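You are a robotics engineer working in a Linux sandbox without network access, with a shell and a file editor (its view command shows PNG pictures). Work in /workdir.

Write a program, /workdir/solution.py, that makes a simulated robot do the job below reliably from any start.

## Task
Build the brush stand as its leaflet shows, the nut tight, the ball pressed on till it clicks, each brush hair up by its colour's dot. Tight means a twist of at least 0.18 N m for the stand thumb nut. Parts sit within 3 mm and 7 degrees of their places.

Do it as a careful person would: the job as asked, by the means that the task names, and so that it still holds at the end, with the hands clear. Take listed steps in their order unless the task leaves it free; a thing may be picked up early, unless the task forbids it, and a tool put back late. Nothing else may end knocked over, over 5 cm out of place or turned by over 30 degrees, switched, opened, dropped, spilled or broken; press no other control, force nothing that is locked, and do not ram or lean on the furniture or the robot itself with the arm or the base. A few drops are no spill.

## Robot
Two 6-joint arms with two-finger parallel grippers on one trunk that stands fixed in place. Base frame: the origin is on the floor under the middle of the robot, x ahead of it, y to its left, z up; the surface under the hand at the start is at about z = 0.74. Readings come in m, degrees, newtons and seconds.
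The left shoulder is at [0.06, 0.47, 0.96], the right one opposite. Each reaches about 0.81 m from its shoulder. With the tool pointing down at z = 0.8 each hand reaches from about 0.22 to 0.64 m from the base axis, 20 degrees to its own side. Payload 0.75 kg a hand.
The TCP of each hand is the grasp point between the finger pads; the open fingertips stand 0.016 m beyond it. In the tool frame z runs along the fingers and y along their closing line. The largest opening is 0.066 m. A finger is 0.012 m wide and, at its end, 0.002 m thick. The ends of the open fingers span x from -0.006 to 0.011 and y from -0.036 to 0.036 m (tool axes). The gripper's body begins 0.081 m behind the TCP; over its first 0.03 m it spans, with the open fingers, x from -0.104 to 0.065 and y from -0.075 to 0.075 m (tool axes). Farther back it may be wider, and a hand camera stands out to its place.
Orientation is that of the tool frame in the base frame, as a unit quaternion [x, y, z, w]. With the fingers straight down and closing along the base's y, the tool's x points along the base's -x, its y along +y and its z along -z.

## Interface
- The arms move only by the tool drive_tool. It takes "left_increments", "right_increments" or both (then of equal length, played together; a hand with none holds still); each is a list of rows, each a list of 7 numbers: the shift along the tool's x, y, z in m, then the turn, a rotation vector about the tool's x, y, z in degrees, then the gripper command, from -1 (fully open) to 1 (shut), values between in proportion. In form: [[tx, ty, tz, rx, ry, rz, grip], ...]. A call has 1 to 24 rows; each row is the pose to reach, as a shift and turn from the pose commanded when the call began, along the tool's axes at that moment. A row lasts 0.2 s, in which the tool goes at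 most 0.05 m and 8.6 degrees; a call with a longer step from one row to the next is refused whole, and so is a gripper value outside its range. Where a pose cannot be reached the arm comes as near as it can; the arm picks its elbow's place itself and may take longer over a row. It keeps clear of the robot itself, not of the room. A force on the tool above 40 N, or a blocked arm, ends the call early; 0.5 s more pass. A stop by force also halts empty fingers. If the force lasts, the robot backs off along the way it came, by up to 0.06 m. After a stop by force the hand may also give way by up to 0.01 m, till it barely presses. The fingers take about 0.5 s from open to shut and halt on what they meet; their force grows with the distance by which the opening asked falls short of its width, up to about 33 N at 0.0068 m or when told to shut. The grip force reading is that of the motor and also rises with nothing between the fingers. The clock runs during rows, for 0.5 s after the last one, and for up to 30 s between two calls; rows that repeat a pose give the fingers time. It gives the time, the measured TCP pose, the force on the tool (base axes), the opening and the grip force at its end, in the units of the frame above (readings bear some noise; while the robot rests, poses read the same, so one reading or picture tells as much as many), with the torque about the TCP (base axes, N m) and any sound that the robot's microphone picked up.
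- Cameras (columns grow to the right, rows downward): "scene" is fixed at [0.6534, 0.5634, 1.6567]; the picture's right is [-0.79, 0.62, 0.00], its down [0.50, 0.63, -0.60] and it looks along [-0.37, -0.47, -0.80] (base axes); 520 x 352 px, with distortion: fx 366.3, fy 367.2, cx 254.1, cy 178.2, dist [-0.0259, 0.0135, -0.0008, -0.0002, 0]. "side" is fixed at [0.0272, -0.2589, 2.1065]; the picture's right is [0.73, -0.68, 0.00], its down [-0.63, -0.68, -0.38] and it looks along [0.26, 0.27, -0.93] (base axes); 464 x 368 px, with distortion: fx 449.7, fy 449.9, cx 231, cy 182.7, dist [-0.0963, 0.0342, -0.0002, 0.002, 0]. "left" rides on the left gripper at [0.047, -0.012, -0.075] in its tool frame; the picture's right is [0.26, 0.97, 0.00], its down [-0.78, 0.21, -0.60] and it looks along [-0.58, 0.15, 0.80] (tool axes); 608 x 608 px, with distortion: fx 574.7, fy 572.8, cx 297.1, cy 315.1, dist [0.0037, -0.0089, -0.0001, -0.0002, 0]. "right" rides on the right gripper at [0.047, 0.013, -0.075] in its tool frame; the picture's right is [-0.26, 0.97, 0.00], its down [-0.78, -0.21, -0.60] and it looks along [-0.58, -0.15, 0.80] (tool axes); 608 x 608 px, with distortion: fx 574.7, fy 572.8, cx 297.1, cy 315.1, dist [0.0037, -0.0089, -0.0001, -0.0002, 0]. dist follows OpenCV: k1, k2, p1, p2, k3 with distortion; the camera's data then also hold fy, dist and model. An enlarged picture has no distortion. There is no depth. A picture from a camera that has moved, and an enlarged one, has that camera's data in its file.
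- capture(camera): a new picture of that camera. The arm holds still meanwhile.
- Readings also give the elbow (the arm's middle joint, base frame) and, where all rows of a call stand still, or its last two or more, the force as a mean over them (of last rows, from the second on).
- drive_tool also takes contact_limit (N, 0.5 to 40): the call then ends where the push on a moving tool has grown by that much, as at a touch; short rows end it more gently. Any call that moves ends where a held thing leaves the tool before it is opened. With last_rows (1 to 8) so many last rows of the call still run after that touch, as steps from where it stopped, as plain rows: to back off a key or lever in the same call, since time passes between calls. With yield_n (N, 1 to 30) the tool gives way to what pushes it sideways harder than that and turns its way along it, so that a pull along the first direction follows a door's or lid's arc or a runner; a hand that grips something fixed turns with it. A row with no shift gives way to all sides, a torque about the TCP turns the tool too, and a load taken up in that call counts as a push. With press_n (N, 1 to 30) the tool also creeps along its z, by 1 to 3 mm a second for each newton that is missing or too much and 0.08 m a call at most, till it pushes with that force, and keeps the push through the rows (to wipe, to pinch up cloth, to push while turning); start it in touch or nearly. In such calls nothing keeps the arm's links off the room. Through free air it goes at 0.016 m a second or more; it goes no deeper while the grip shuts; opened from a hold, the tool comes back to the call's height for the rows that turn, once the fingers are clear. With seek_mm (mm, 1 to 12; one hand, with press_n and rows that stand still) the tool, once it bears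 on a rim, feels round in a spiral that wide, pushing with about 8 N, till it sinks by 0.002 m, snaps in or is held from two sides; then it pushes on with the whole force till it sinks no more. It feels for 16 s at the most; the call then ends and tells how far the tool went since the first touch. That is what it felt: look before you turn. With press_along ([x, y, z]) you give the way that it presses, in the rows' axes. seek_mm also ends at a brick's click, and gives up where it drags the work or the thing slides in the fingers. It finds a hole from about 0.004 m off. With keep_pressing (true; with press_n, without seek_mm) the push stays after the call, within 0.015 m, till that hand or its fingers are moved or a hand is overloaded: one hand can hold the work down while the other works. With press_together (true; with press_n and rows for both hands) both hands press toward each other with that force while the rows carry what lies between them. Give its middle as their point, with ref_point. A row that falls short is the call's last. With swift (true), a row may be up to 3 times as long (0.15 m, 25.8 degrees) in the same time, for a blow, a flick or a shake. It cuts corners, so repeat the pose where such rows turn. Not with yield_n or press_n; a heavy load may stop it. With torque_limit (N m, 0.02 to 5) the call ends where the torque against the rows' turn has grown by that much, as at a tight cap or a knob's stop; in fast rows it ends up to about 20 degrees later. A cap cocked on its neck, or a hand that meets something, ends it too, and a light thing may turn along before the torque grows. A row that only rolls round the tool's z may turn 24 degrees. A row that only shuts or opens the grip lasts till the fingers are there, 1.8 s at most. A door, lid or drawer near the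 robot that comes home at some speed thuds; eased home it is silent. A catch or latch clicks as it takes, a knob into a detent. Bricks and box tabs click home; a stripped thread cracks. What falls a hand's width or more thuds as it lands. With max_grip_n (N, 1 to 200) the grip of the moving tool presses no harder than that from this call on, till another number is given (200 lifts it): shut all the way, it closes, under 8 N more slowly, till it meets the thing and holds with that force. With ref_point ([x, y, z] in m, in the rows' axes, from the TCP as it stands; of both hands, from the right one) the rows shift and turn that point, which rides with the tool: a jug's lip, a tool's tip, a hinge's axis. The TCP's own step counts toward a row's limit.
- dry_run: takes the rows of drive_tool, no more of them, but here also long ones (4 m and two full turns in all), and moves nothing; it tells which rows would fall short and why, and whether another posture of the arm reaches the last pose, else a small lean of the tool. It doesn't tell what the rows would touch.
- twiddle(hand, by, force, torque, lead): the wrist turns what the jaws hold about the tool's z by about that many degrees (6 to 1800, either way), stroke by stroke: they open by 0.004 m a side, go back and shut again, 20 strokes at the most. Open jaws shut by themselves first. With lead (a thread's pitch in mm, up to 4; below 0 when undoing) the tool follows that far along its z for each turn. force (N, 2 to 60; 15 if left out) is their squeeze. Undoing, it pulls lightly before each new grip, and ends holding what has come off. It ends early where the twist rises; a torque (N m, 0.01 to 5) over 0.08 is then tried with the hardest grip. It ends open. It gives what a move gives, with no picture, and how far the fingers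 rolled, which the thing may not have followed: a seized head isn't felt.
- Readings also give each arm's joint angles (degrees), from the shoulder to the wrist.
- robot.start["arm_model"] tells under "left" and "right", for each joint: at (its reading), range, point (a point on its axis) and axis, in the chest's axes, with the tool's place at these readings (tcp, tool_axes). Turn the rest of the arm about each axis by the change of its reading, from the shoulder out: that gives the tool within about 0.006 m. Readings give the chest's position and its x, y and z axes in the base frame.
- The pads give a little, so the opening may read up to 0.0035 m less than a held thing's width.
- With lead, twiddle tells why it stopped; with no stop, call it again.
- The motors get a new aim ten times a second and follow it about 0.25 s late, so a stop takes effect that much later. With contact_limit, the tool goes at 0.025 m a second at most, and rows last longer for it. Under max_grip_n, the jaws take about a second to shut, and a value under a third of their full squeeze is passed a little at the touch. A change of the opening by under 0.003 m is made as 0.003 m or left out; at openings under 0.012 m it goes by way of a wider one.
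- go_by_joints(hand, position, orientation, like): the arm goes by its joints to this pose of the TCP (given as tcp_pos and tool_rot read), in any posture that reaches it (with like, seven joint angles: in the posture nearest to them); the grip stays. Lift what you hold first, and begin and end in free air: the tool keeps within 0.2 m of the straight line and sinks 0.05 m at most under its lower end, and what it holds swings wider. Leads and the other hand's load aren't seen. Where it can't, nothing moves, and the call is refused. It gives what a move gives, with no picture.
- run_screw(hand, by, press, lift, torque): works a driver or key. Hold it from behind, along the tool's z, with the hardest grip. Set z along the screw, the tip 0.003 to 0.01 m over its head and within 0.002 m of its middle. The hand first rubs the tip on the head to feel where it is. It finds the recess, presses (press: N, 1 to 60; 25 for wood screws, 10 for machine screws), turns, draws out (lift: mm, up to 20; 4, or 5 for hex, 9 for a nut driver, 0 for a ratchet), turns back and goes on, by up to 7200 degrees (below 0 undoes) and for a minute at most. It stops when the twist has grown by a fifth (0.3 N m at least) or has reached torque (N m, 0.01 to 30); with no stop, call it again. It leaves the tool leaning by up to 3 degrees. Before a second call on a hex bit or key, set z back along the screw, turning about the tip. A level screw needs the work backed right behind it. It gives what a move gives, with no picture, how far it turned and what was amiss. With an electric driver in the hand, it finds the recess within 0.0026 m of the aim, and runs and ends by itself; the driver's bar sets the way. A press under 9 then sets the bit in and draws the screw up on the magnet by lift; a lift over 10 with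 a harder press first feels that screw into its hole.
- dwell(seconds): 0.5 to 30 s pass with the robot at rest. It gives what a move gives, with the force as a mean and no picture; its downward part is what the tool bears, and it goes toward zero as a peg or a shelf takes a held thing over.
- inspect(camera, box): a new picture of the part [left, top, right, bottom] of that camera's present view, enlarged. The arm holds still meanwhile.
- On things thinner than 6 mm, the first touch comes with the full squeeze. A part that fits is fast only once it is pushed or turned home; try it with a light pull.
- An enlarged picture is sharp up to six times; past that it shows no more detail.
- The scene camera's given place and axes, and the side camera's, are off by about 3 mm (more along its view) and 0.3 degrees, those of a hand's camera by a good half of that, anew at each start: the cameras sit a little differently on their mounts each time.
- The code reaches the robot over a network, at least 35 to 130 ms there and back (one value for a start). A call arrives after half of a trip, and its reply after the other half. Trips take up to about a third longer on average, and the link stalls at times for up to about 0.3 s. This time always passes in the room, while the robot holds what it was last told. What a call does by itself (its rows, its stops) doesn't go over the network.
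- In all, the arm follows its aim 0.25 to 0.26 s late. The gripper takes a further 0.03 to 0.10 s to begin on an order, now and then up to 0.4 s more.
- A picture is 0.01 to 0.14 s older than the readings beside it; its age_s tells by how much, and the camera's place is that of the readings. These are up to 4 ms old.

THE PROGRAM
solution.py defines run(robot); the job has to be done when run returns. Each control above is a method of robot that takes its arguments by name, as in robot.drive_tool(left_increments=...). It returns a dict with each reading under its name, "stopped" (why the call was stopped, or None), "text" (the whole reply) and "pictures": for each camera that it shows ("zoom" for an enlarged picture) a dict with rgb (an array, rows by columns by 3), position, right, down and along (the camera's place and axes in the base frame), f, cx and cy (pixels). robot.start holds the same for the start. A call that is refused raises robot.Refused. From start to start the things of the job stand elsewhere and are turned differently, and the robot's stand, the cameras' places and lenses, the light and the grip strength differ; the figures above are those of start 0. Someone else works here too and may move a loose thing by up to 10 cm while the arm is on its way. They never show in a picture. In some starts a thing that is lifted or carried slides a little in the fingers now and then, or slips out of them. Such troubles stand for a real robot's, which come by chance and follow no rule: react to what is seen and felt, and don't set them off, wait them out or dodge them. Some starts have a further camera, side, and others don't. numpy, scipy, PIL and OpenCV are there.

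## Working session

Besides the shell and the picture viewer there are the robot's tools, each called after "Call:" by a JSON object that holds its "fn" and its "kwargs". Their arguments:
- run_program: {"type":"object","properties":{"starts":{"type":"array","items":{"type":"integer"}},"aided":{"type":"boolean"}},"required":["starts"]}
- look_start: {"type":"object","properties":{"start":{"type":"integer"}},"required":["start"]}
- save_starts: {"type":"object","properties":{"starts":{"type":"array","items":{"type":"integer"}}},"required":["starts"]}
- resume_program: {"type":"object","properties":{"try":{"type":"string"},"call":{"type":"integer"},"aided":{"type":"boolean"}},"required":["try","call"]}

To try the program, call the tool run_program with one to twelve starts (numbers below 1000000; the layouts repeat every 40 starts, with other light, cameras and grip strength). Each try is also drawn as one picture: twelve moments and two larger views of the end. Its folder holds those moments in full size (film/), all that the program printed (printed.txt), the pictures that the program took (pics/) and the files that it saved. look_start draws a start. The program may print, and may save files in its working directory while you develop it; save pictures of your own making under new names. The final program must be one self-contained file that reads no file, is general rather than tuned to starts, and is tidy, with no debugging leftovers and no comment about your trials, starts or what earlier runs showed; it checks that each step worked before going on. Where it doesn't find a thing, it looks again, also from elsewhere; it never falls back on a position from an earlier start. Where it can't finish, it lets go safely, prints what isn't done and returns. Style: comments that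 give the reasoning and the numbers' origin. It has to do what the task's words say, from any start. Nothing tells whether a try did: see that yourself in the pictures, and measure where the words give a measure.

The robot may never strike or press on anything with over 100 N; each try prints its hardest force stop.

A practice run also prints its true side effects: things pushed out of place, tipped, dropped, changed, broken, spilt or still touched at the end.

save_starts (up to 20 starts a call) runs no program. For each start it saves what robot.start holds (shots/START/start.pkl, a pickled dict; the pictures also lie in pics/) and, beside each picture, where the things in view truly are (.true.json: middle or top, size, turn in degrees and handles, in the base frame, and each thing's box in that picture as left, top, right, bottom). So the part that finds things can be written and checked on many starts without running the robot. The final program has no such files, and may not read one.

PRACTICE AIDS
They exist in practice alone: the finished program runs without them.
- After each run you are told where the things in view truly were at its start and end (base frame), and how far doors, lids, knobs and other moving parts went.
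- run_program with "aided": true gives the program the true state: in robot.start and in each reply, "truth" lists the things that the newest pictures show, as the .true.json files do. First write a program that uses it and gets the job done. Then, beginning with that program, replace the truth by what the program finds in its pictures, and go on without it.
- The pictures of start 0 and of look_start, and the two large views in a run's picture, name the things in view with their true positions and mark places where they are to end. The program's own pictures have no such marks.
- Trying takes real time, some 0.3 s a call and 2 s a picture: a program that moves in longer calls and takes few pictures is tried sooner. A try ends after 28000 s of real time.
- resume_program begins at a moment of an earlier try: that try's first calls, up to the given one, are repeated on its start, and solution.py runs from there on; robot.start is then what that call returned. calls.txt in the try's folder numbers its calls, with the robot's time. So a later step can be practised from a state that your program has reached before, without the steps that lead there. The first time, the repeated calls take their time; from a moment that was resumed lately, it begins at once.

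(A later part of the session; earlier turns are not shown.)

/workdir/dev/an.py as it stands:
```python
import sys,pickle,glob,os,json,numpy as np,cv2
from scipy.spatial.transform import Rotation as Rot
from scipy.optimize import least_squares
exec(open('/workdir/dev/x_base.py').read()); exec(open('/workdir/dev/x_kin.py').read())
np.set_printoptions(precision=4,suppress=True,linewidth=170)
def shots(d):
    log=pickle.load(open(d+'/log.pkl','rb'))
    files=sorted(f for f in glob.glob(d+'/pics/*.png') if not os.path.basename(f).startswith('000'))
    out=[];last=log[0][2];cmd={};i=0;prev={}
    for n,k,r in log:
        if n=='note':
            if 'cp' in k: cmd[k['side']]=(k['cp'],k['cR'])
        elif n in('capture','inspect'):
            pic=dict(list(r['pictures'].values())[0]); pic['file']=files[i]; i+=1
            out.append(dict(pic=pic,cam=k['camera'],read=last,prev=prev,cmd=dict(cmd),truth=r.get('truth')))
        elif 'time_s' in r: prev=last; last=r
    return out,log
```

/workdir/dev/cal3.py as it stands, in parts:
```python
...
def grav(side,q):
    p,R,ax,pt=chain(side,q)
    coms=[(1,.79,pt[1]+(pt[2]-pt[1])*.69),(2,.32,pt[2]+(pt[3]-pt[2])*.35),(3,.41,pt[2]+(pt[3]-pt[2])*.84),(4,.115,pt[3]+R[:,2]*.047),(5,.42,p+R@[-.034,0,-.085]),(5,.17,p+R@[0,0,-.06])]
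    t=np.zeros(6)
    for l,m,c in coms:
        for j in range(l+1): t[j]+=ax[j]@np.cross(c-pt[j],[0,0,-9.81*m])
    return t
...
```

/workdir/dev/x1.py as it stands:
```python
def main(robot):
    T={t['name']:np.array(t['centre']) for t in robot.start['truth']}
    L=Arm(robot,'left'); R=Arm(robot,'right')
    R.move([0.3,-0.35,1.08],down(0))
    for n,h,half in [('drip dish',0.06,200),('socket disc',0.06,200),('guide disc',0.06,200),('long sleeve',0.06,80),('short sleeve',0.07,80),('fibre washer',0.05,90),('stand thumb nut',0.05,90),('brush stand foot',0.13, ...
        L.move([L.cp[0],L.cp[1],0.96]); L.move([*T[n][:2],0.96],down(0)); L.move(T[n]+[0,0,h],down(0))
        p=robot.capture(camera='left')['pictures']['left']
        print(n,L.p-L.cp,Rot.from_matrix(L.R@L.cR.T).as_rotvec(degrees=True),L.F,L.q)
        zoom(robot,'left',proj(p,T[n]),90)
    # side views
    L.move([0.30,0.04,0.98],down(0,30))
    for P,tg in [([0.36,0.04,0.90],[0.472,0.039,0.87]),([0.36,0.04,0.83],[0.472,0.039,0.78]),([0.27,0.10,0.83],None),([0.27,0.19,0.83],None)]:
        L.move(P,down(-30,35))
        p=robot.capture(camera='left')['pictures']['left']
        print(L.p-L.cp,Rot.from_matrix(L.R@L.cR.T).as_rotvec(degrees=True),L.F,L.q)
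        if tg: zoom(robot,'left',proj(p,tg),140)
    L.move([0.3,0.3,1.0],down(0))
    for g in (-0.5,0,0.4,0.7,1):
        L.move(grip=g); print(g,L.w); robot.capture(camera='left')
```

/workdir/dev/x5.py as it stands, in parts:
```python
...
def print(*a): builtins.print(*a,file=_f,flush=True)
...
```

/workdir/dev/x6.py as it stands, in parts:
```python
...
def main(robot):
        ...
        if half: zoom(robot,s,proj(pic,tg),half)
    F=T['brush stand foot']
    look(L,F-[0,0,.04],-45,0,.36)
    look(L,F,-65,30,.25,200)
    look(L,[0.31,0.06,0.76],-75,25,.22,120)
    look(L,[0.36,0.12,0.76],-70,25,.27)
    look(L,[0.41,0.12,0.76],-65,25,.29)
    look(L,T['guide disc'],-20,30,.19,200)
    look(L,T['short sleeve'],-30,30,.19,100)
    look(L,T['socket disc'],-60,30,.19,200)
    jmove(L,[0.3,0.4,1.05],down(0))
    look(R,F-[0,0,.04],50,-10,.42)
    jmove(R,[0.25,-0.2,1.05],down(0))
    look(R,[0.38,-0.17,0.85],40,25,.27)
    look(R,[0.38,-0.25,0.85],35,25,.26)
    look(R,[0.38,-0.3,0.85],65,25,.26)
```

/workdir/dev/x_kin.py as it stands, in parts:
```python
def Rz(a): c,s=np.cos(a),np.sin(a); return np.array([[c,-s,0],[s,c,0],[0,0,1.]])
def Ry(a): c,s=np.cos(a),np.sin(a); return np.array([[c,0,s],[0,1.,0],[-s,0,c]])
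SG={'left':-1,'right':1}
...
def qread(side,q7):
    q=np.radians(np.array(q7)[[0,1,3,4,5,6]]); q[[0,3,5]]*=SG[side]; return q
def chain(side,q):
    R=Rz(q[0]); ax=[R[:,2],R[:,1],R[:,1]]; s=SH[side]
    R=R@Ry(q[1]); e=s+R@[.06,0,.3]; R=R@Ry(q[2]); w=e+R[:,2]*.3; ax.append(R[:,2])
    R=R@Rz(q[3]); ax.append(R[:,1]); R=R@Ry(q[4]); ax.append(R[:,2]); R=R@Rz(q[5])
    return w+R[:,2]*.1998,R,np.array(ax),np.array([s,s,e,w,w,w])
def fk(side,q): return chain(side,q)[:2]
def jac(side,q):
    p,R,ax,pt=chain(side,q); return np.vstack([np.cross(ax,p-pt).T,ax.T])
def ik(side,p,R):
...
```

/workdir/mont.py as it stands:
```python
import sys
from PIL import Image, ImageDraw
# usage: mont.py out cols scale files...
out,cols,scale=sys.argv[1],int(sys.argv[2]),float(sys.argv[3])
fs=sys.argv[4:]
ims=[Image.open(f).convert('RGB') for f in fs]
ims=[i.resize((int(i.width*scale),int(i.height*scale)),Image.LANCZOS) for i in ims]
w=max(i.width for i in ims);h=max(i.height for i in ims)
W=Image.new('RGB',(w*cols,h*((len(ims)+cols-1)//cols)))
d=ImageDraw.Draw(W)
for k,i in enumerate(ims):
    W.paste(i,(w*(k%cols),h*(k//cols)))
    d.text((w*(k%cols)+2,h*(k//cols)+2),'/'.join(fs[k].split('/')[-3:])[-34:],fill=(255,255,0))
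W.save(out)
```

View /tmp/m1.png

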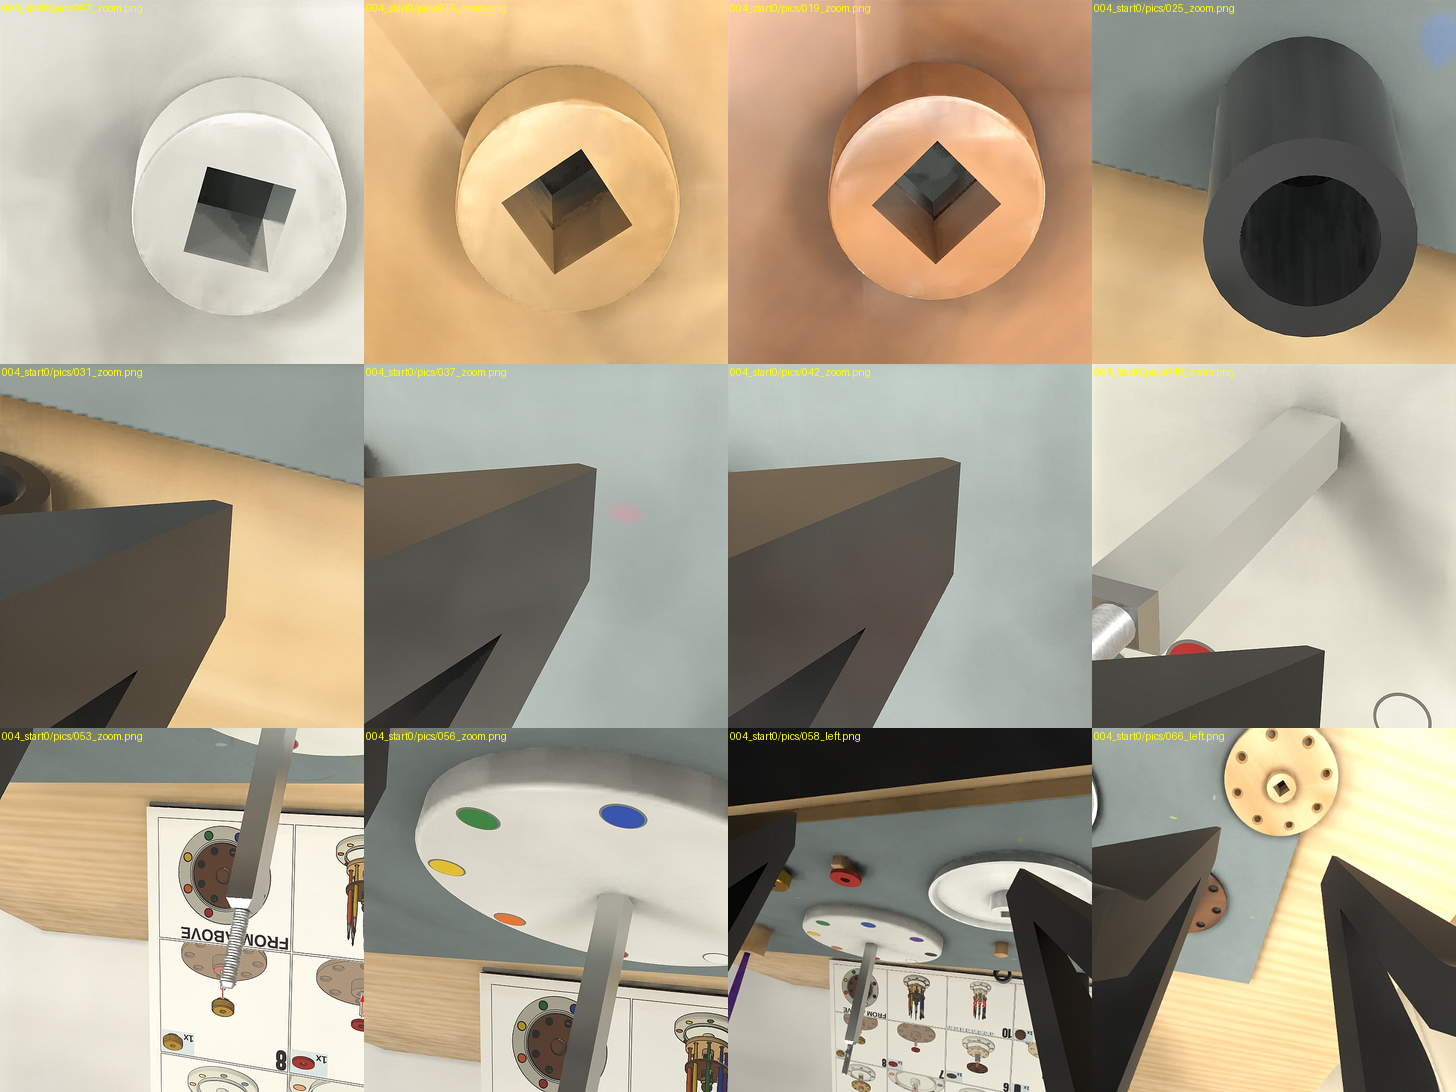

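View /tmp/m2.png

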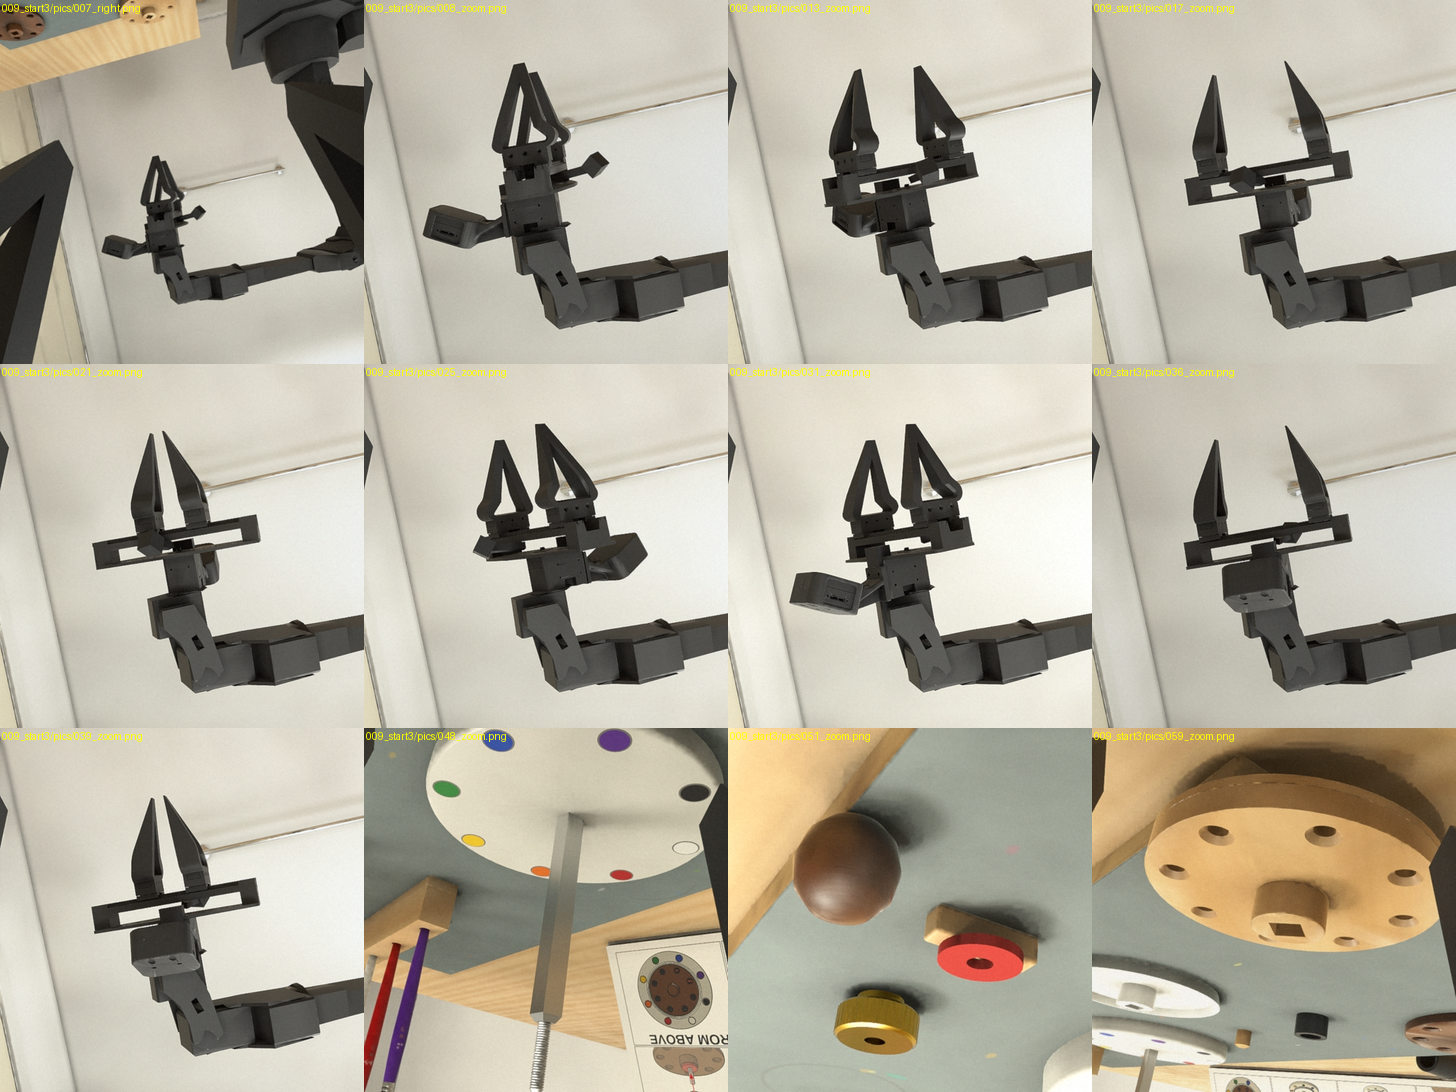

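```bash
cd /workdir && ls runs/003_start11/pics | grep png | tr '\n' ' '; ls pics | head -30; grep -A41 -E '^## (short sleeve|long sleeve|stand thumb nut)' s2.txt | cut -c1-110 | sed 's/short sleeve//; s/long sleeve//; s/stand thumb nut//' 
```

```text
000_left.png 000_right.png 000_scene.png 000_side.png 001_zoom.png 002_zoom.png 003_zoom.png 004_zoom.png 005_zoom.png 006_zoom.png 007_left.png ## 
 0	  [0.587, 0.251, 0.769] [0.023, 0.023, 0.034] -87.0 0 [0.752, 0.786]
 1	  [0.593, 0.123, 0.769] [0.023, 0.023, 0.034] -153.0 0 [0.752, 0.786]
 2	  [0.246, 0.091, 0.751] [0.023, 0.023, 0.034] 88.0 90 [0.738, 0.765]
 3	  [0.621, 0.242, 0.751] [0.023, 0.023, 0.034] 89.0 90 [0.735, 0.767]
 4	  [0.576, -0.055, 0.769] [0.023, 0.023, 0.034] -59.0 0 [0.752, 0.786]
 5	  [0.636, 0.217, 0.769] [0.023, 0.023, 0.034] 34.0 0 [0.752, 0.786]
 6	  [0.641, 0.266, 0.769] [0.023, 0.023, 0.034] -103.0 0 [0.752, 0.786]
 7	  [0.674, -0.115, 0.752] [0.023, 0.023, 0.034] 93.0 90 [0.74, 0.763]
 8	  [0.573, 0.042, 0.769] [0.023, 0.023, 0.034] -82.0 0 [0.752, 0.786]
 9	  [0.494, 0.264, 0.769] [0.023, 0.023, 0.034] 125.0 0 [0.752, 0.786]
 10	  [0.663, 0.083, 0.751] [0.023, 0.023, 0.034] -87.0 90 [0.735, 0.767]
 11	  [0.371, -0.068, 0.769] [0.023, 0.023, 0.034] 0.0 0 [0.752, 0.786]
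 12	  [0.591, 0.029, 0.769] [0.023, 0.023, 0.034] -91.0 0 [0.752, 0.786]
 13	  [0.366, 0.122, 0.769] [0.023, 0.023, 0.034] -12.0 0 [0.752, 0.786]
 14	  [0.639, 0.161, 0.769] [0.023, 0.023, 0.034] -134.0 0 [0.752, 0.786]
 15	  [0.568, 0.281, 0.769] [0.023, 0.023, 0.034] -116.0 0 [0.752, 0.786]
 16	  [0.282, 0.033, 0.769] [0.023, 0.023, 0.034] -53.0 0 [0.752, 0.786]
 17	  [0.522, 0.281, 0.769] [0.023, 0.023, 0.034] -111.0 0 [0.752, 0.786]
 18	  [0.584, 0.157, 0.769] [0.023, 0.023, 0.034] -61.0 0 [0.752, 0.786]
 19	  [0.617, 0.026, 0.751] [0.023, 0.023, 0.034] -88.0 90 [0.735, 0.767]
 20	  [0.61, 0.127, 0.769] [0.023, 0.023, 0.034] 38.0 0 [0.752, 0.786]
 21	  [0.199, 0.376, 0.751] [0.023, 0.023, 0.034] -93.0 90 [0.738, 0.765]
 22	  [0.563, -0.158, 0.769] [0.023, 0.023, 0.034] -68.0 0 [0.752, 0.786]
 23	  [0.607, 0.231, 0.769] [0.023, 0.023, 0.034] -100.0 0 [0.752, 0.786]
 24	  [0.448, 0.388, 0.769] [0.023, 0.023, 0.034] -123.0 0 [0.752, 0.786]
 25	  [0.582, -0.06, 0.769] [0.023, 0.023, 0.034] 31.0 0 [0.752, 0.786]
 26	  [0.57, 0.08, 0.769] [0.023, 0.023, 0.034] 84.0 0 [0.752, 0.786]
 27	  [0.555, 0.055, 0.757] [0.023, 0.023, 0.034] -54.0 0 [0.74, 0.774]
 28	  [0.289, 0.387, 0.751] [0.023, 0.023, 0.034] -92.0 90 [0.738, 0.765]
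 29	  [0.409, 0.459, 0.769] [0.023, 0.023, 0.034] -129.0 0 [0.752, 0.786]
 30	  [0.607, 0.165, 0.757] [0.023, 0.023, 0.034] -88.0 0 [0.74, 0.774]
 31	  [0.673, 0.068, 0.751] [0.023, 0.023, 0.034] 86.0 90 [0.735, 0.767]
 32	  [0.3, 0.391, 0.751] [0.023, 0.023, 0.034] -91.0 90 [0.735, 0.767]
 33	  [0.328, -0.115, 0.769] [0.023, 0.023, 0.034] -101.0 0 [0.752, 0.786]
 34	  [0.543, 0.34, 0.769] [0.023, 0.023, 0.034] -127.0 0 [0.752, 0.786]
 35	  [0.262, 0.225, 0.751] [0.023, 0.023, 0.034] 89.0 90 [0.738, 0.765]
 36	  [0.513, 0.144, 0.769] [0.023, 0.023, 0.034] 105.0 0 [0.752, 0.786]
 37	  [0.286, 0.111, 0.769] [0.023, 0.023, 0.034] 93.0 0 [0.752, 0.786]
 38	  [0.244, 0.069, 0.751] [0.023, 0.023, 0.034] 97.0 90 [0.738, 0.765]
 39	  [0.586, -0.022, 0.769] [0.023, 0.023, 0.034] -96.0 0 [0.752, 0.786]
## 
 0	  [0.62, 0.163, 0.752] [0.023, 0.023, 0.014] 92.0 90 [0.735, 0.768]
 1	  [0.427, -0.163, 0.759] [0.023, 0.023, 0.014] -91.0 0 [0.752, 0.766]
 2	  [0.494, 0.26, 0.759] [0.023, 0.023, 0.014] 7.0 0 [0.752, 0.766]
 3	  [0.466, 0.244, 0.759] [0.023, 0.023, 0.014] -91.0 0 [0.752, 0.766]
 4	  [0.258, 0.078, 0.751] [0.023, 0.023, 0.014] 87.0 90 [0.735, 0.767]
 5	  [0.623, -0.146, 0.759] [0.023, 0.023, 0.014] 137.0 0 [0.752, 0.766]
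 6	  [0.52, 0.432, 0.759] [0.023, 0.023, 0.014] 14.0 0 [0.752, 0.766]
 7	  [0.608, -0.179, 0.759] [0.023, 0.023, 0.014] 154.0 0 [0.752, 0.766]
 8	  [0.589, 0.123, 0.759] [0.023, 0.023, 0.014] 11.0 0 [0.752, 0.766]
 9	  [0.27, 0.231, 0.751] [0.023, 0.023, 0.014] -91.0 90 [0.735, 0.767]
 10	  [0.549, 0.324, 0.759] [0.023, 0.023, 0.014] -60.0 0 [0.752, 0.766]
 11	  [0.607, 0.167, 0.751] [0.023, 0.023, 0.014] -88.0 90 [0.738, 0.765]
 12	  [0.608, -0.01, 0.747] [0.023, 0.023, 0.014] -21.0 0 [0.74, 0.754]
 13	  [0.457, 0.299, 0.759] [0.023, 0.023, 0.014] 91.0 0 [0.752, 0.766]
 14	  [0.531, -0.058, 0.759] [0.023, 0.023, 0.014] 27.0 0 [0.752, 0.766]
 15	  [0.656, 0.182, 0.751] [0.023, 0.023, 0.014] -87.0 90 [0.735, 0.767]
 16	  [0.472, 0.375, 0.759] [0.023, 0.023, 0.014] -7.0 0 [0.752, 0.766]
 17	  [0.467, 0.307, 0.759] [0.023, 0.023, 0.014] -138.0 0 [0.752, 0.766]
 18	  [0.456, -0.004, 0.759] [0.023, 0.023, 0.014] -86.0 0 [0.752, 0.766]
 19	  [0.254, 0.129, 0.751] [0.023, 0.023, 0.014] -91.0 90 [0.738, 0.765]
 20	  [0.559, 0.181, 0.759] [0.023, 0.023, 0.014] 139.0 0 [0.752, 0.766]
 21	  [0.499, -0.054, 0.759] [0.023, 0.023, 0.014] 41.0 0 [0.752, 0.766]
 22	  [0.607, 0.16, 0.747] [0.023, 0.023, 0.014] 7.0 0 [0.74, 0.754]
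 23	  [0.585, -0.071, 0.759] [0.023, 0.023, 0.014] -82.0 0 [0.752, 0.766]
 24	  [0.607, 0.276, 0.747] [0.023, 0.023, 0.014] 151.0 0 [0.74, 0.754]
 25	  [0.556, 0.396, 0.759] [0.023, 0.023, 0.014] -153.0 0 [0.752, 0.766]
 26	  [0.623, -0.102, 0.759] [0.023, 0.023, 0.014] 170.0 0 [0.752, 0.766]
 27	  [0.499, -0.047, 0.759] [0.023, 0.023, 0.014] 148.0 0 [0.752, 0.766]
 28	  [0.598, -0.033, 0.759] [0.023, 0.023, 0.014] 129.0 0 [0.752, 0.766]
 29	  [0.49, -0.014, 0.759] [0.023, 0.023, 0.014] -77.0 0 [0.752, 0.766]
 30	  [0.265, 0.308, 0.747] [0.023, 0.023, 0.014] -122.0 0 [0.74, 0.754]
 31	  [0.313, 0.25, 0.752] [0.023, 0.023, 0.014] -31.0 35 [0.738, 0.767]
 32	  [0.659, 0.191, 0.747] [0.023, 0.023, 0.014] -77.0 0 [0.74, 0.754]
 33	  [0.571, -0.063, 0.759] [0.023, 0.023, 0.014] -166.0 0 [0.752, 0.766]
 34	  [0.554, 0.028, 0.759] [0.023, 0.023, 0.014] 173.0 0 [0.752, 0.766]
 35	  [0.528, 0.249, 0.759] [0.023, 0.023, 0.014] -63.0 0 [0.752, 0.766]
 36	  [0.509, -0.153, 0.759] [0.023, 0.023, 0.014] -97.0 0 [0.752, 0.766]
 37	  [0.548, 0.318, 0.759] [0.023, 0.023, 0.014] -175.0 0 [0.752, 0.766]
 38	  [0.58, 0.172, 0.759] [0.023, 0.023, 0.014] -119.0 0 [0.752, 0.766]
 39	  [0.564, -0.076, 0.759] [0.023, 0.023, 0.014] -179.0 0 [0.752, 0.766]
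## washer
```

```bash
cd /workdir && P=runs/003_start11/pics; python3 mont.py /tmp/m1.png 3 1.0 $P/001_zoom.png $P/002_zoom.png $P/003_zoom.png $P/004_zoom.png $P/005_zoom.png $P/006_zoom.png; grep -A41 -E '^## (.*nut|socket|guide)' s2.txt | cut -c1-110 | awk '{ if ($1=="##") print; else {gsub(/[a-z]/,""); printf "%s %s%s%s %s %s | ", $1,$2,$3,$4,$8,$9}}'
```

```text
## socket disc
0 [0.31,0.404,0.763] -130.0 0 | 1 [0.359,0.29,0.763] -170.0 0 | 2 [0.431,0.467,0.763] -73.0 0 | 3 [0.317,0.39,0.763] 142.0 0 | 4 [0.364,0.336,0.763] 146.0 0 | 5 [0.338,0.368,0.763] 11.0 0 | 6 [0.421,0.497,0.763] 144.0 0 | 7 [0.349,0.329,0.763] 97.0 0 | 8 [0.329,0.504,0.763] -120.0 0 | 9 [0.308,0.361,0.763] -113.0 0 | 10 [0.364,0.378,0.763] 162.0 0 | 11 [0.346,0.324,0.763] 88.0 0 | 12 [0.318,0.412,0.763] 88.0 0 | 13 [0.366,0.445,0.763] -35.0 13 | 14 [0.492,0.46,0.762] -134.0 13 | 15 [0.342,0.462,0.763] -171.0 0 | 16 [0.393,0.479,0.763] 154.0 0 | 17 [0.316,0.32,0.763] -122.0 0 | 18 [0.335,0.492,0.763] -126.0 0 | 19 [0.368,0.392,0.763] 47.0 0 | 20 [0.416,0.451,0.763] 30.0 0 | 21 [0.311,0.51,0.763] -111.0 0 | 22 [0.408,0.406,0.763] 139.0 0 | 23 [0.397,0.351,0.763] -54.0 0 | 24 [0.36,0.375,0.763] -90.0 0 | 25 [0.451,0.441,0.763] 101.0 0 | 26 [0.384,0.319,0.763] 100.0 0 | 27 [0.304,0.485,0.763] 99.0 0 | 28 [0.38,0.496,0.763] 60.0 0 | 29 [0.306,0.448,0.763] -81.0 0 | 30 [0.337,0.506,0.763] 115.0 0 | 31 [0.452,0.534,0.763] -35.0 0 | 32 [0.506,0.488,0.763] 57.0 0 | 33 [0.312,0.405,0.763] 17.0 0 | 34 [0.416,0.502,0.763] 11.0 0 | 35 [0.335,0.323,0.763] -73.0 0 | 36 [0.323,0.411,0.763] 97.0 0 | 37 [0.38,0.417,0.763] -140.0 0 | 38 [0.34,0.514,0.761] 122.0 12 | 39 [0.36,0.459,0.763] -172.0 0 | ## guide disc
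0 [0.467,0.333,0.761] 151.0 0 | 1 [0.533,0.24,0.761] 171.0 0 | 2 [0.578,0.354,0.761] 175.0 0 | 3 [0.537,0.332,0.761] -93.0 0 | 4 [0.519,0.246,0.761] 33.0 0 | 5 [0.569,0.391,0.761] 82.0 0 | 6 [0.618,0.367,0.761] 164.0 0 | 7 [0.599,0.308,0.761] 59.0 0 | 8 [0.532,0.412,0.761] -109.0 0 | 9 [0.548,0.366,0.761] 112.0 0 | 10 [0.59,0.23,0.761] 178.0 0 | 11 [0.483,0.296,0.761] -101.0 0 | 12 [0.517,0.357,0.761] -179.0 0 | 13 [0.59,0.27,0.761] 134.0 0 | 14 [0.627,0.305,0.761] 38.0 0 | 15 [0.577,0.37,0.761] -93.0 0 | 16 [0.575,0.381,0.761] 10.0 0 | 17 [0.495,0.2,0.761] -90.0 0 | 18 [0.528,0.361,0.761] 155.0 0 | 19 [0.568,0.278,0.761] -179.0 0 | 20 [0.584,0.327,0.761] -133.0 0 | 21 [0.473,0.413,0.761] 10.0 0 | 22 [0.556,0.268,0.761] 73.0 0 | 23 [0.608,0.344,0.761] -141.0 0 | 24 [0.509,0.291,0.761] -10.0 0 | 25 [0.667,0.259,0.761] -123.0 0 | 26 [0.619,0.203,0.761] 99.0 0 | 27 [0.444,0.399,0.761] 92.0 0 | 28 [0.581,0.437,0.761] 34.0 0 | 29 [0.507,0.38,0.761] 23.0 0 | 30 [0.495,0.44,0.761] -152.0 0 | 31 [0.587,0.377,0.761] 2.0 0 | 32 [0.619,0.308,0.761] -31.0 0 | 33 [0.566,0.218,0.761] 120.0 0 | 34 [0.605,0.432,0.761] -110.0 0 | 35 [0.581,0.131,0.761] 88.0 0 | 36 [0.502,0.304,0.761] 78.0 0 | 37 [0.542,0.239,0.761] -177.0 0 | 38 [0.54,0.338,0.761] -36.0 0 | 39 [0.504,0.406,0.761] 126.0 0 | ## long sleeve
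--    | ## nut
0 [0.332,0.017,0.759] -89.0 0 | 1 [0.327,-0.067,0.759] -90.0 0 | 2 [0.331,0.085,0.759] -90.0 0 | 3 [0.325,-0.01,0.759] -90.0 0 | 4 [0.325,-0.06,0.759] -90.0 0 | 5 [0.376,0.043,0.759] -89.0 0 | 6 [0.403,0.105,0.759] -157.0 0 | 7 [0.378,-0.026,0.759] -90.0 0 | 8 [0.342,0.246,0.759] 177.0 0 | 9 [0.349,0.021,0.759] 59.0 0 | 10 [0.375,-0.016,0.759] -90.0 0 | 11 [0.342,0.081,0.759] 86.0 0 | 12 [0.325,0.04,0.759] -90.0 0 | 13 [0.381,0.029,0.759] 73.0 0 | 14 [0.425,0.032,0.759] -89.0 0 | 15 [0.381,0.064,0.759] -135.0 0 | 16 [0.328,0.08,0.759] -91.0 0 | 17 [0.334,-0.05,0.759] -99.0 0 | 18 [0.325,0.09,0.759] -90.0 0 | 19 [0.345,-0.043,0.759] -171.0 0 | 20 [0.38,0.008,0.759] 25.0 0 | 21 [0.296,0.142,0.759] -178.0 0 | 22 [0.347,-0.031,0.759] -120.0 0 | 23 [0.438,0.007,0.759] -121.0 0 | 24 [0.325,0.04,0.759] -90.0 0 | 25 [0.425,0.04,0.759] -90.0 0 | 26 [0.395,-0.025,0.759] -180.0 0 | 27 [0.29,0.082,0.759] 151.0 0 | 28 [0.378,0.132,0.759] -91.0 0 | 29 [0.347,0.07,0.759] 53.0 0 | 30 [0.336,0.069,0.759] -74.0 0 | 31 [0.39,0.11,0.759] 0.0 0 | 32 [0.375,0.105,0.759] 68.0 0 | 33 [0.325,-0.01,0.759] -90.0 0 | 34 [0.383,0.139,0.759] -91.0 0 | 35 [0.356,-0.085,0.759] -95.0 0 | 36 [0.333,0.006,0.759] -89.0 0 | 37 [0.327,0.007,0.759] -90.0 0 | 38 [0.361,0.191,0.759] 44.0 0 | 39 [0.325,0.04,0.759] -90.0 0 | 
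```

View /tmp/m1.png

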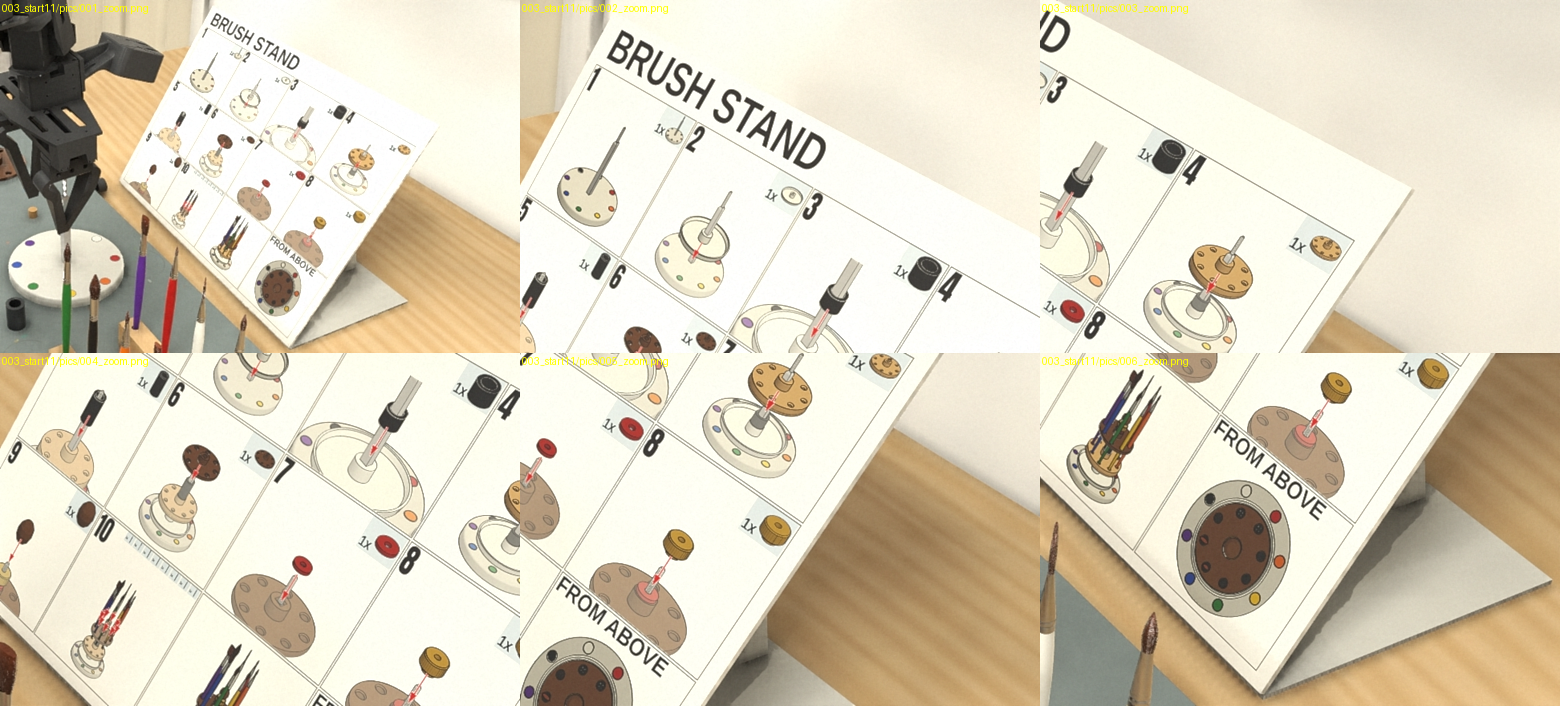

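```bash
cd /workdir/dev && python3 -c "
from an import *
np.set_printoptions(precision=7)
S,log=shots('../runs/010_start3')
s=S[5]; print({k:v for k,v in s['read'].items() if k not in('truth','text','pictures')}); print(s['pic'])
E=[]
for s in S:
    side=s['cam']; r=s['read']; q=qread(side,r[side+'_joint angles']); p,R=fk(side,q); Rr=Rot.from_quat(r[side+'_tool_rot']).as_matrix()
    pic=s['pic']; Rc=np.c_[pic['right'],pic['down'],pic['along']]
    if side=='left': E.append(np.r_[(p-r[side+'_tcp_pos'])*1e3, Rot.from_matrix(R@Rr.T).as_rotvec()*1e3, 1e3*Rr.T@(pic['position']-r[side+'_tcp_pos']), 1e3*Rot.from_matrix(Rr.T@Rc).as_rotvec()])
print(np.round(np.mean(E,0),3),np.round(np.std(E,0),3))
print(log[0][2]['truth'][:2])
print(log[0][2]['arm_model']['left'])
"; cd ..; python3 mont.py /tmp/m1.png 5 0.6 $(for i in 0 1 2 3 4 5 6 7 8 9 10 11 12 13 14 15 16 17 18 19; do ls shots/$i/pics/*scene.png; done)
```

```text
{'stopped': None, 'time_s': 27.3, 'left_tcp_pos': [0.444, 0.238, 0.9251], 'left_tool_rot': [0.763, 0.624, -0.049, 0.162], 'left_wrist_force': [10.5, -4.9, -1.5], 'left_mean force': [10.83, -5.31, -1.16], 'left_moment': [0.13, 0.27, -0.15], 'left_grip_width': 0.066, 'left_finger_force': 0.0, 'left_joint angles': [25.4, 12.8, 0.0, 102.1, 16.6, 51.6, -85.0], 'left_elbow': [0.1729, 0.4171, 1.239], 'right_tcp_pos': [0.3013, -0.451, 1.0468], 'right_tool_rot': [0.001, 1.0, -0.001, -0.007], 'right_wrist_force': [8.0, 0.3, 1.8], 'right_mean force': [8.03, -0.08, 1.81], 'right_moment': [-0.04, -0.27, 0.03], 'right_grip_width': 0.066, 'right_finger_force': 0.1, 'right_joint angles': [4.5, -21.5, 0.0, 114.3, 0.0, 88.0, 4.5], 'right_elbow': [0.005, -0.4739, 1.2611], "left joints allow a turn about the tool's z of": [90.0, -260.0], 'chest position': [0.0, -0.0002, 0.96], 'chest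 axes': [[1.0, 0.0, 0.0], [0.0, 1.0, 0.0], [0.0, 0.0, 1.0]], 'real': 1.9385440349578857}
{'position': array([0.4319, 0.3075, 0.9802]), 'right': array([0.9913, 0.0753, 0.1083]), 'down': array([-0.0453, -0.5758,  0.8163]), 'along': array([ 0.1238, -0.8141, -0.5675]), 'f': 574.7, 'cx': 297.1, 'cy': 315.1, 'fy': 572.8, 'dist': array([ 0.0037, -0.0089, -0.0001, -0.0002,  0.    ]), 'model': 'radial', 'age_s': 0.12, 'file': '../runs/010_start3/pics/019_left.png'}
[   0.26    -0.263   -0.217    0.524   -0.012   -0.527   46.972  -12.936  -75.17  -543.33  -418.424 1263.586] [0.239 0.249 0.329 1.094 1.132 1.189 0.172 0.177 0.154 1.073 1.    0.722]
[{'name': 'brush stand foot', 'centre': [0.465, 0.01, 0.825], 'size': [0.152, 0.152, 0.146], 'yaw': -90.0, 'tilt': 0, 'foot_top_z': [0.752, 0.898]}, {'name': 'drip dish', 'centre': [0.36, 0.185, 0.76], 'size': [0.111, 0.111, 0.016], 'yaw': -90.0, 'tilt': 0, 'foot_top_z': [0.752, 0.768]}]
{'at': [60.08, 12.18, 0.0, 73.59, -0.03, 95.15, 59.91], 'range': [[-175.0, 175.0], [-104.0, 70.0], [0.0, 0.0], [2.0, 178.0], [-175.0, 175.0], [-105.0, 126.0], [-175.0, 175.0]], 'point': [[0.06, 0.47, -0.0481], [0.06, 0.47, 0.0], [0.06, 0.47, 0.0], [0.1206, 0.3647, 0.2807], [0.2201, 0.1918, 0.2954], [0.2698, 0.1054, 0.3028], [0.2691, 0.1069, 0.1981]], 'axis': [[0.0, 0.0, -1.0], [0.8667, 0.4988, 0.0], [0.0, 0.0, 0.0], [0.8667, 0.4988, 0.0], [-0.4974, 0.8644, -0.0738], [0.8667, 0.4988, 0.0005], [0.0075, -0.0141, 0.9999]], 'slides': [False, False, False, False, False, False, False], 'tcp': [0.2684, 0.1082, 0.1031], 'tool_axes': [[-1.0, 0.0021, 0.0067], [0.0022, 0.9999, 0.0141], [-0.0067, 0.0141, -0.9999]]}
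```

View /tmp/m1.png

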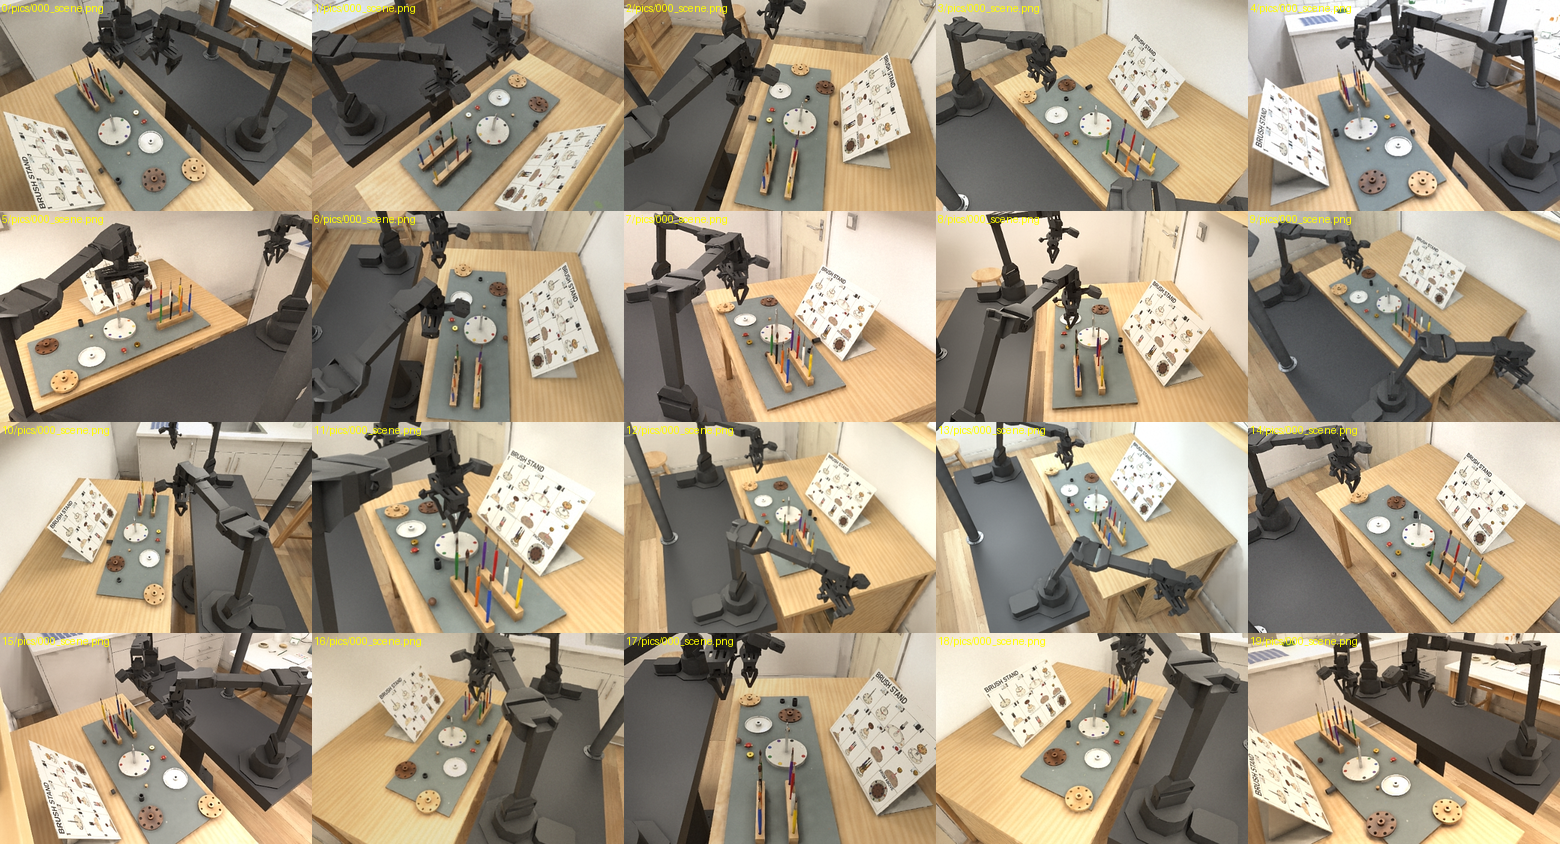

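```bash
cd /workdir/dev && cat > k1.py <<'E'
from an import *
exec(open('cal3.py').read().split('for d in sys')[0])
A=[];B=[]
for d in ['../runs/010_start3','../runs/010_start24','../runs/005_start18']:
    S,log=shots(d)
    for s in S:
        side=s['cam']; r=s['read']; q=qread(side,r[side+'_joint angles']); p,R,ax,pt=chain(side,q)
        R1=Rz(q[0])@Ry(q[1]); R2=R1@Ry(q[2])
        A.append(np.c_[R1[:,0],R1[:,2],R2[:,2],R,np.eye(3)[:,2]]);B.append(r[side+'_tcp_pos']-p)
A=np.vstack(A);B=np.concatenate(B);x=np.linalg.lstsq(A,B,rcond=None)[0];print(x*1e3,np.std(A@x-B)*1e3)
# torque reading vs command error
for d in ['../runs/010_start3','../runs/010_start24','../runs/005_start18']:
    S,log=shots(d)
    for side in SG:
        E=[];T=[];G=[]
        for s in S:
            if s['cam']!=side: continue
            r=s['read']; q=qread(side,r[side+'_joint angles']); qc=ik(side,*s['cmd'][side])
            if qc is None or abs(qc-q).max()>.1: continue
            E.append(q-qc);T.append(jac(side,q).T@np.r_[r.get(side+'_mean force',r[side+'_wrist_force']),r[side+'_moment']]);G.append(grav(side,q))
        E=np.array(E);T=np.array(T);G=np.array(G);print(d,side)
        for j in range(6):
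            A=np.c_[np.ones(len(E)),T[:,j],G[:,j]];x=np.linalg.lstsq(A,E[:,j],rcond=None)[0];print('  ',j,np.round(x*1e3,2),'res mrad %.2f'%(1e3*np.std(A@x-E[:,j])),'|T| %.2f'%np.median(abs(T[:,j])),'T range',np.percentile(T[:,j],[10,30,70,90]).round(2))
E
python3 k1.py; python3 fr3.py ../runs/010_start3 ../runs/010_start24
```

```text
[-0.4472  0.0352 -0.0195 -0.1249  0.0085 -0.143  -0.1547] 0.2647762264925183
../runs/010_start3 left
   0 [0.65 0.3  0.  ] res mrad 2.87 |T| 0.49 T range [-0.69 -0.14  0.55  1.29]
   1 [30.95  5.54 -2.75] res mrad 9.04 |T| 0.94 T range [-1.21  0.29  1.02  2.29]
   2 [-12.62   2.43   6.01] res mrad 4.29 |T| 2.36 T range [-2.78 -2.    2.44  3.33]
   3 [-1.86 -4.6  17.6 ] res mrad 6.46 |T| 0.21 T range [-0.43 -0.23  0.1   0.31]
   4 [-0.54 -1.29  4.1 ] res mrad 4.29 |T| 1.41 T range [-1.95 -0.97  1.49  2.42]
   5 [  2.25 -11.91  25.44] res mrad 7.29 |T| 0.06 T range [-0.08 -0.05  0.05  0.07]
../runs/010_start3 right
   0 [1.13 0.06 0.  ] res mrad 2.75 |T| 0.80 T range [-1.43 -0.61  0.6   1.22]
   1 [54.73  4.01 -5.23] res mrad 11.78 |T| 0.86 T range [-0.04  0.48  1.2   2.14]
   2 [-11.38   2.11   4.9 ] res mrad 8.50 |T| 2.91 T range [-3.25 -2.35  3.08  3.73]
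   3 [-1.7   0.34 15.03] res mrad 3.46 |T| 0.20 T range [-0.31 -0.18  0.18  0.38]
   4 [ 1.16 -0.51  7.59] res mrad 5.42 |T| 2.22 T range [-2.54 -1.77  2.26  3.17]
   5 [  0.02  -9.46 -10.41] res mrad 4.50 |T| 0.04 T range [-0.05 -0.03  0.04  0.07]
../runs/010_start24 left
   0 [0.49 0.11 0.  ] res mrad 3.67 |T| 0.51 T range [-0.96 -0.21  0.46  0.94]
   1 [27.09  5.29 -2.5 ] res mrad 8.45 |T| 0.68 T range [-0.22  0.27  1.01  1.85]
   2 [-3.07  2.67  2.47] res mrad 4.54 |T| 2.34 T range [-2.68 -2.05  2.42  3.29]
   3 [-0.84 -3.2  21.46] res mrad 6.91 |T| 0.18 T range [-0.33 -0.17  0.11  0.25]
   4 [ 0.54 -2.23  6.19] res mrad 4.87 |T| 1.36 T range [-1.96 -0.86  1.41  2.03]
   5 [  1.37 -18.79  -2.19] res mrad 7.34 |T| 0.06 T range [-0.09 -0.06  0.03  0.1 ]
../runs/010_start24 right
   0 [-0.41  0.31  0.  ] res mrad 2.51 |T| 0.91 T range [-1.41 -0.7   0.48  1.57]
   1 [43.34  1.78 -2.98] res mrad 13.09 |T| 1.13 T range [-0.47  0.43  1.46  2.77]
   2 [-30.05   1.62  10.05] res mrad 7.13 |T| 3.61 T range [-3.9  -2.9   3.59  4.28]
   3 [-1.4   1.02 19.24] res mrad 3.65 |T| 0.24 T range [-0.41 -0.22  0.14  0.4 ]
   4 [ 0.4  -0.18  6.25] res mrad 5.79 |T| 2.85 T range [-3.2  -2.02  2.39  3.55]
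   5 [ -2.35  -6.39 -40.51] res mrad 5.13 |T| 0.04 T range [-0.05 -0.02  0.05  0.09]
../runs/005_start18 left
   0 [0.32 0.67 0.  ] res mrad 4.28 |T| 0.20 T range [-0.45 -0.12  0.16  0.45]
   1 [ 4.75 -4.    1.18] res mrad 9.76 |T| 0.46 T range [-0.09  0.06  0.82  1.5 ]
   2 [-87.11   1.5   24.19] res mrad 6.35 |T| 3.04 T range [-3.48 -2.97  2.84  3.47]
   3 [-0.67  1.84 -5.21] res mrad 4.09 |T| 0.13 T range [-0.18 -0.1   0.11  0.23]
   4 [ 1.95 -0.22  5.28] res mrad 5.28 |T| 1.91 T range [-2.45 -1.92  1.61  2.16]
   5 [ 0.96 20.46 -0.14] res mrad 5.12 |T| 0.02 T range [-0.04 -0.02  0.02  0.05]
../runs/005_start18 right
   0 [-0.78  0.61  0.  ] res mrad 2.26 |T| 0.29 T range [-0.8  -0.29  0.18  0.76]
   1 [46.35 -5.04 -6.34] res mrad 13.35 |T| 1.42 T range [-1.41 -0.34  1.62  2.39]
   2 [ 539.46    2.79 -134.91] res mrad 13.83 |T| 4.18 T range [-4.67 -3.75  4.15  4.73]
   3 [  0.31   8.66 -12.38] res mrad 3.50 |T| 0.10 T range [-0.21 -0.1   0.05  0.16]
   4 [-56.85  -1.23  53.48] res mrad 8.13 |T| 3.17 T range [-3.78 -2.83  2.7   3.87]
   5 [  -0.77    2.29 -357.79] res mrad 4.59 |T| 0.02 T range [-0.04 -0.01  0.02  0.05]
_start3 left
    0 [ 0.03  0.   -0.07  0.  ] rms 0.15 g 0.00 +- 0.00
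    1 [ 1.02  0.15 -0.72 -0.09] rms 0.16 g 6.14 +- 1.22
    2 [ 0.42  0.06 -0.39  0.14] rms 0.24 g 3.22 +- 0.32
    3 [-0.04  0.75 -0.13  0.16] rms 0.36 g 0.04 +- 0.30
    4 [-0.01  0.13 -0.18 -0.24] rms 0.21 g 0.10 +- 0.24
    5 [ 0.13  1.94 -0.2   1.13] rms 0.37 g 0.00 +- 0.04
  pos rms [1.04 0.86 0.76] first/last [-0.07  0.13 -0.  ] [-0.01  0.38  0.12]
_start3 right
    0 [ 0.06  0.   -0.04  0.  ] rms 0.15 g 0.00 +- 0.00
    1 [ 1.17  0.06 -0.75 -0.02] rms 0.26 g 7.27 +- 0.97
    2 [ 0.31 -0.17 -0.43  0.31] rms 0.45 g 3.38 +- 0.22
    3 [ 0.16  0.58 -0.14 -0.06] rms 0.16 g 0.30 +- 0.21
    4 [ 0.1   0.44 -0.15  0.27] rms 0.28 g 0.09 +- 0.15
    5 [-0.02 -0.23 -0.15  1.98] rms 0.21 g 0.01 +- 0.04
  pos rms [1.16 0.93 1.35] first/last [ 0.47 -0.44 -0.12] [ 0.04 -0.18  0.07]
start24 left
    0 [ 0.02  0.   -0.11  0.  ] rms 0.18 g 0.00 +- 0.00
    1 [ 1.01  0.16 -0.65 -0.12] rms 0.18 g 5.58 +- 1.37
    2 [ 0.3  -0.03 -0.43  0.02] rms 0.24 g 3.15 +- 0.38
    3 [ 0.03  0.79 -0.22 -0.27] rms 0.36 g 0.06 +- 0.29
    4 [ 0.03  0.33 -0.26 -0.02] rms 0.23 g 0.04 +- 0.23
    5 [ 0.08  0.67 -0.16 -0.52] rms 0.40 g 0.00 +- 0.04
  pos rms [0.91 1.08 1.11] first/last [-0.85  0.44  0.22] [-0.27 -0.06 -0.25]
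start24 right
    0 [-0.03  0.   -0.03  0.  ] rms 0.14 g 0.00 +- 0.00
    1 [ 1.29  0.18 -0.8  -0.06] rms 0.21 g 7.72 +- 0.78
    2 [ 0.28  0.57 -0.32 -0.16] rms 0.41 g 3.48 +- 0.18
    3 [ 0.22  0.74 -0.14 -0.24] rms 0.16 g 0.30 +- 0.20
    4 [ 0.05  0.24 -0.15 -0.02] rms 0.29 g 0.14 +- 0.13
    5 [-0.17 -0.17 -0.2   1.34] rms 0.22 g 0.01 +- 0.04
  pos rms [1.12 0.99 1.48] first/last [-0.04 -0.38 -0.42] [ 0.36 -0.21  0.43]
```

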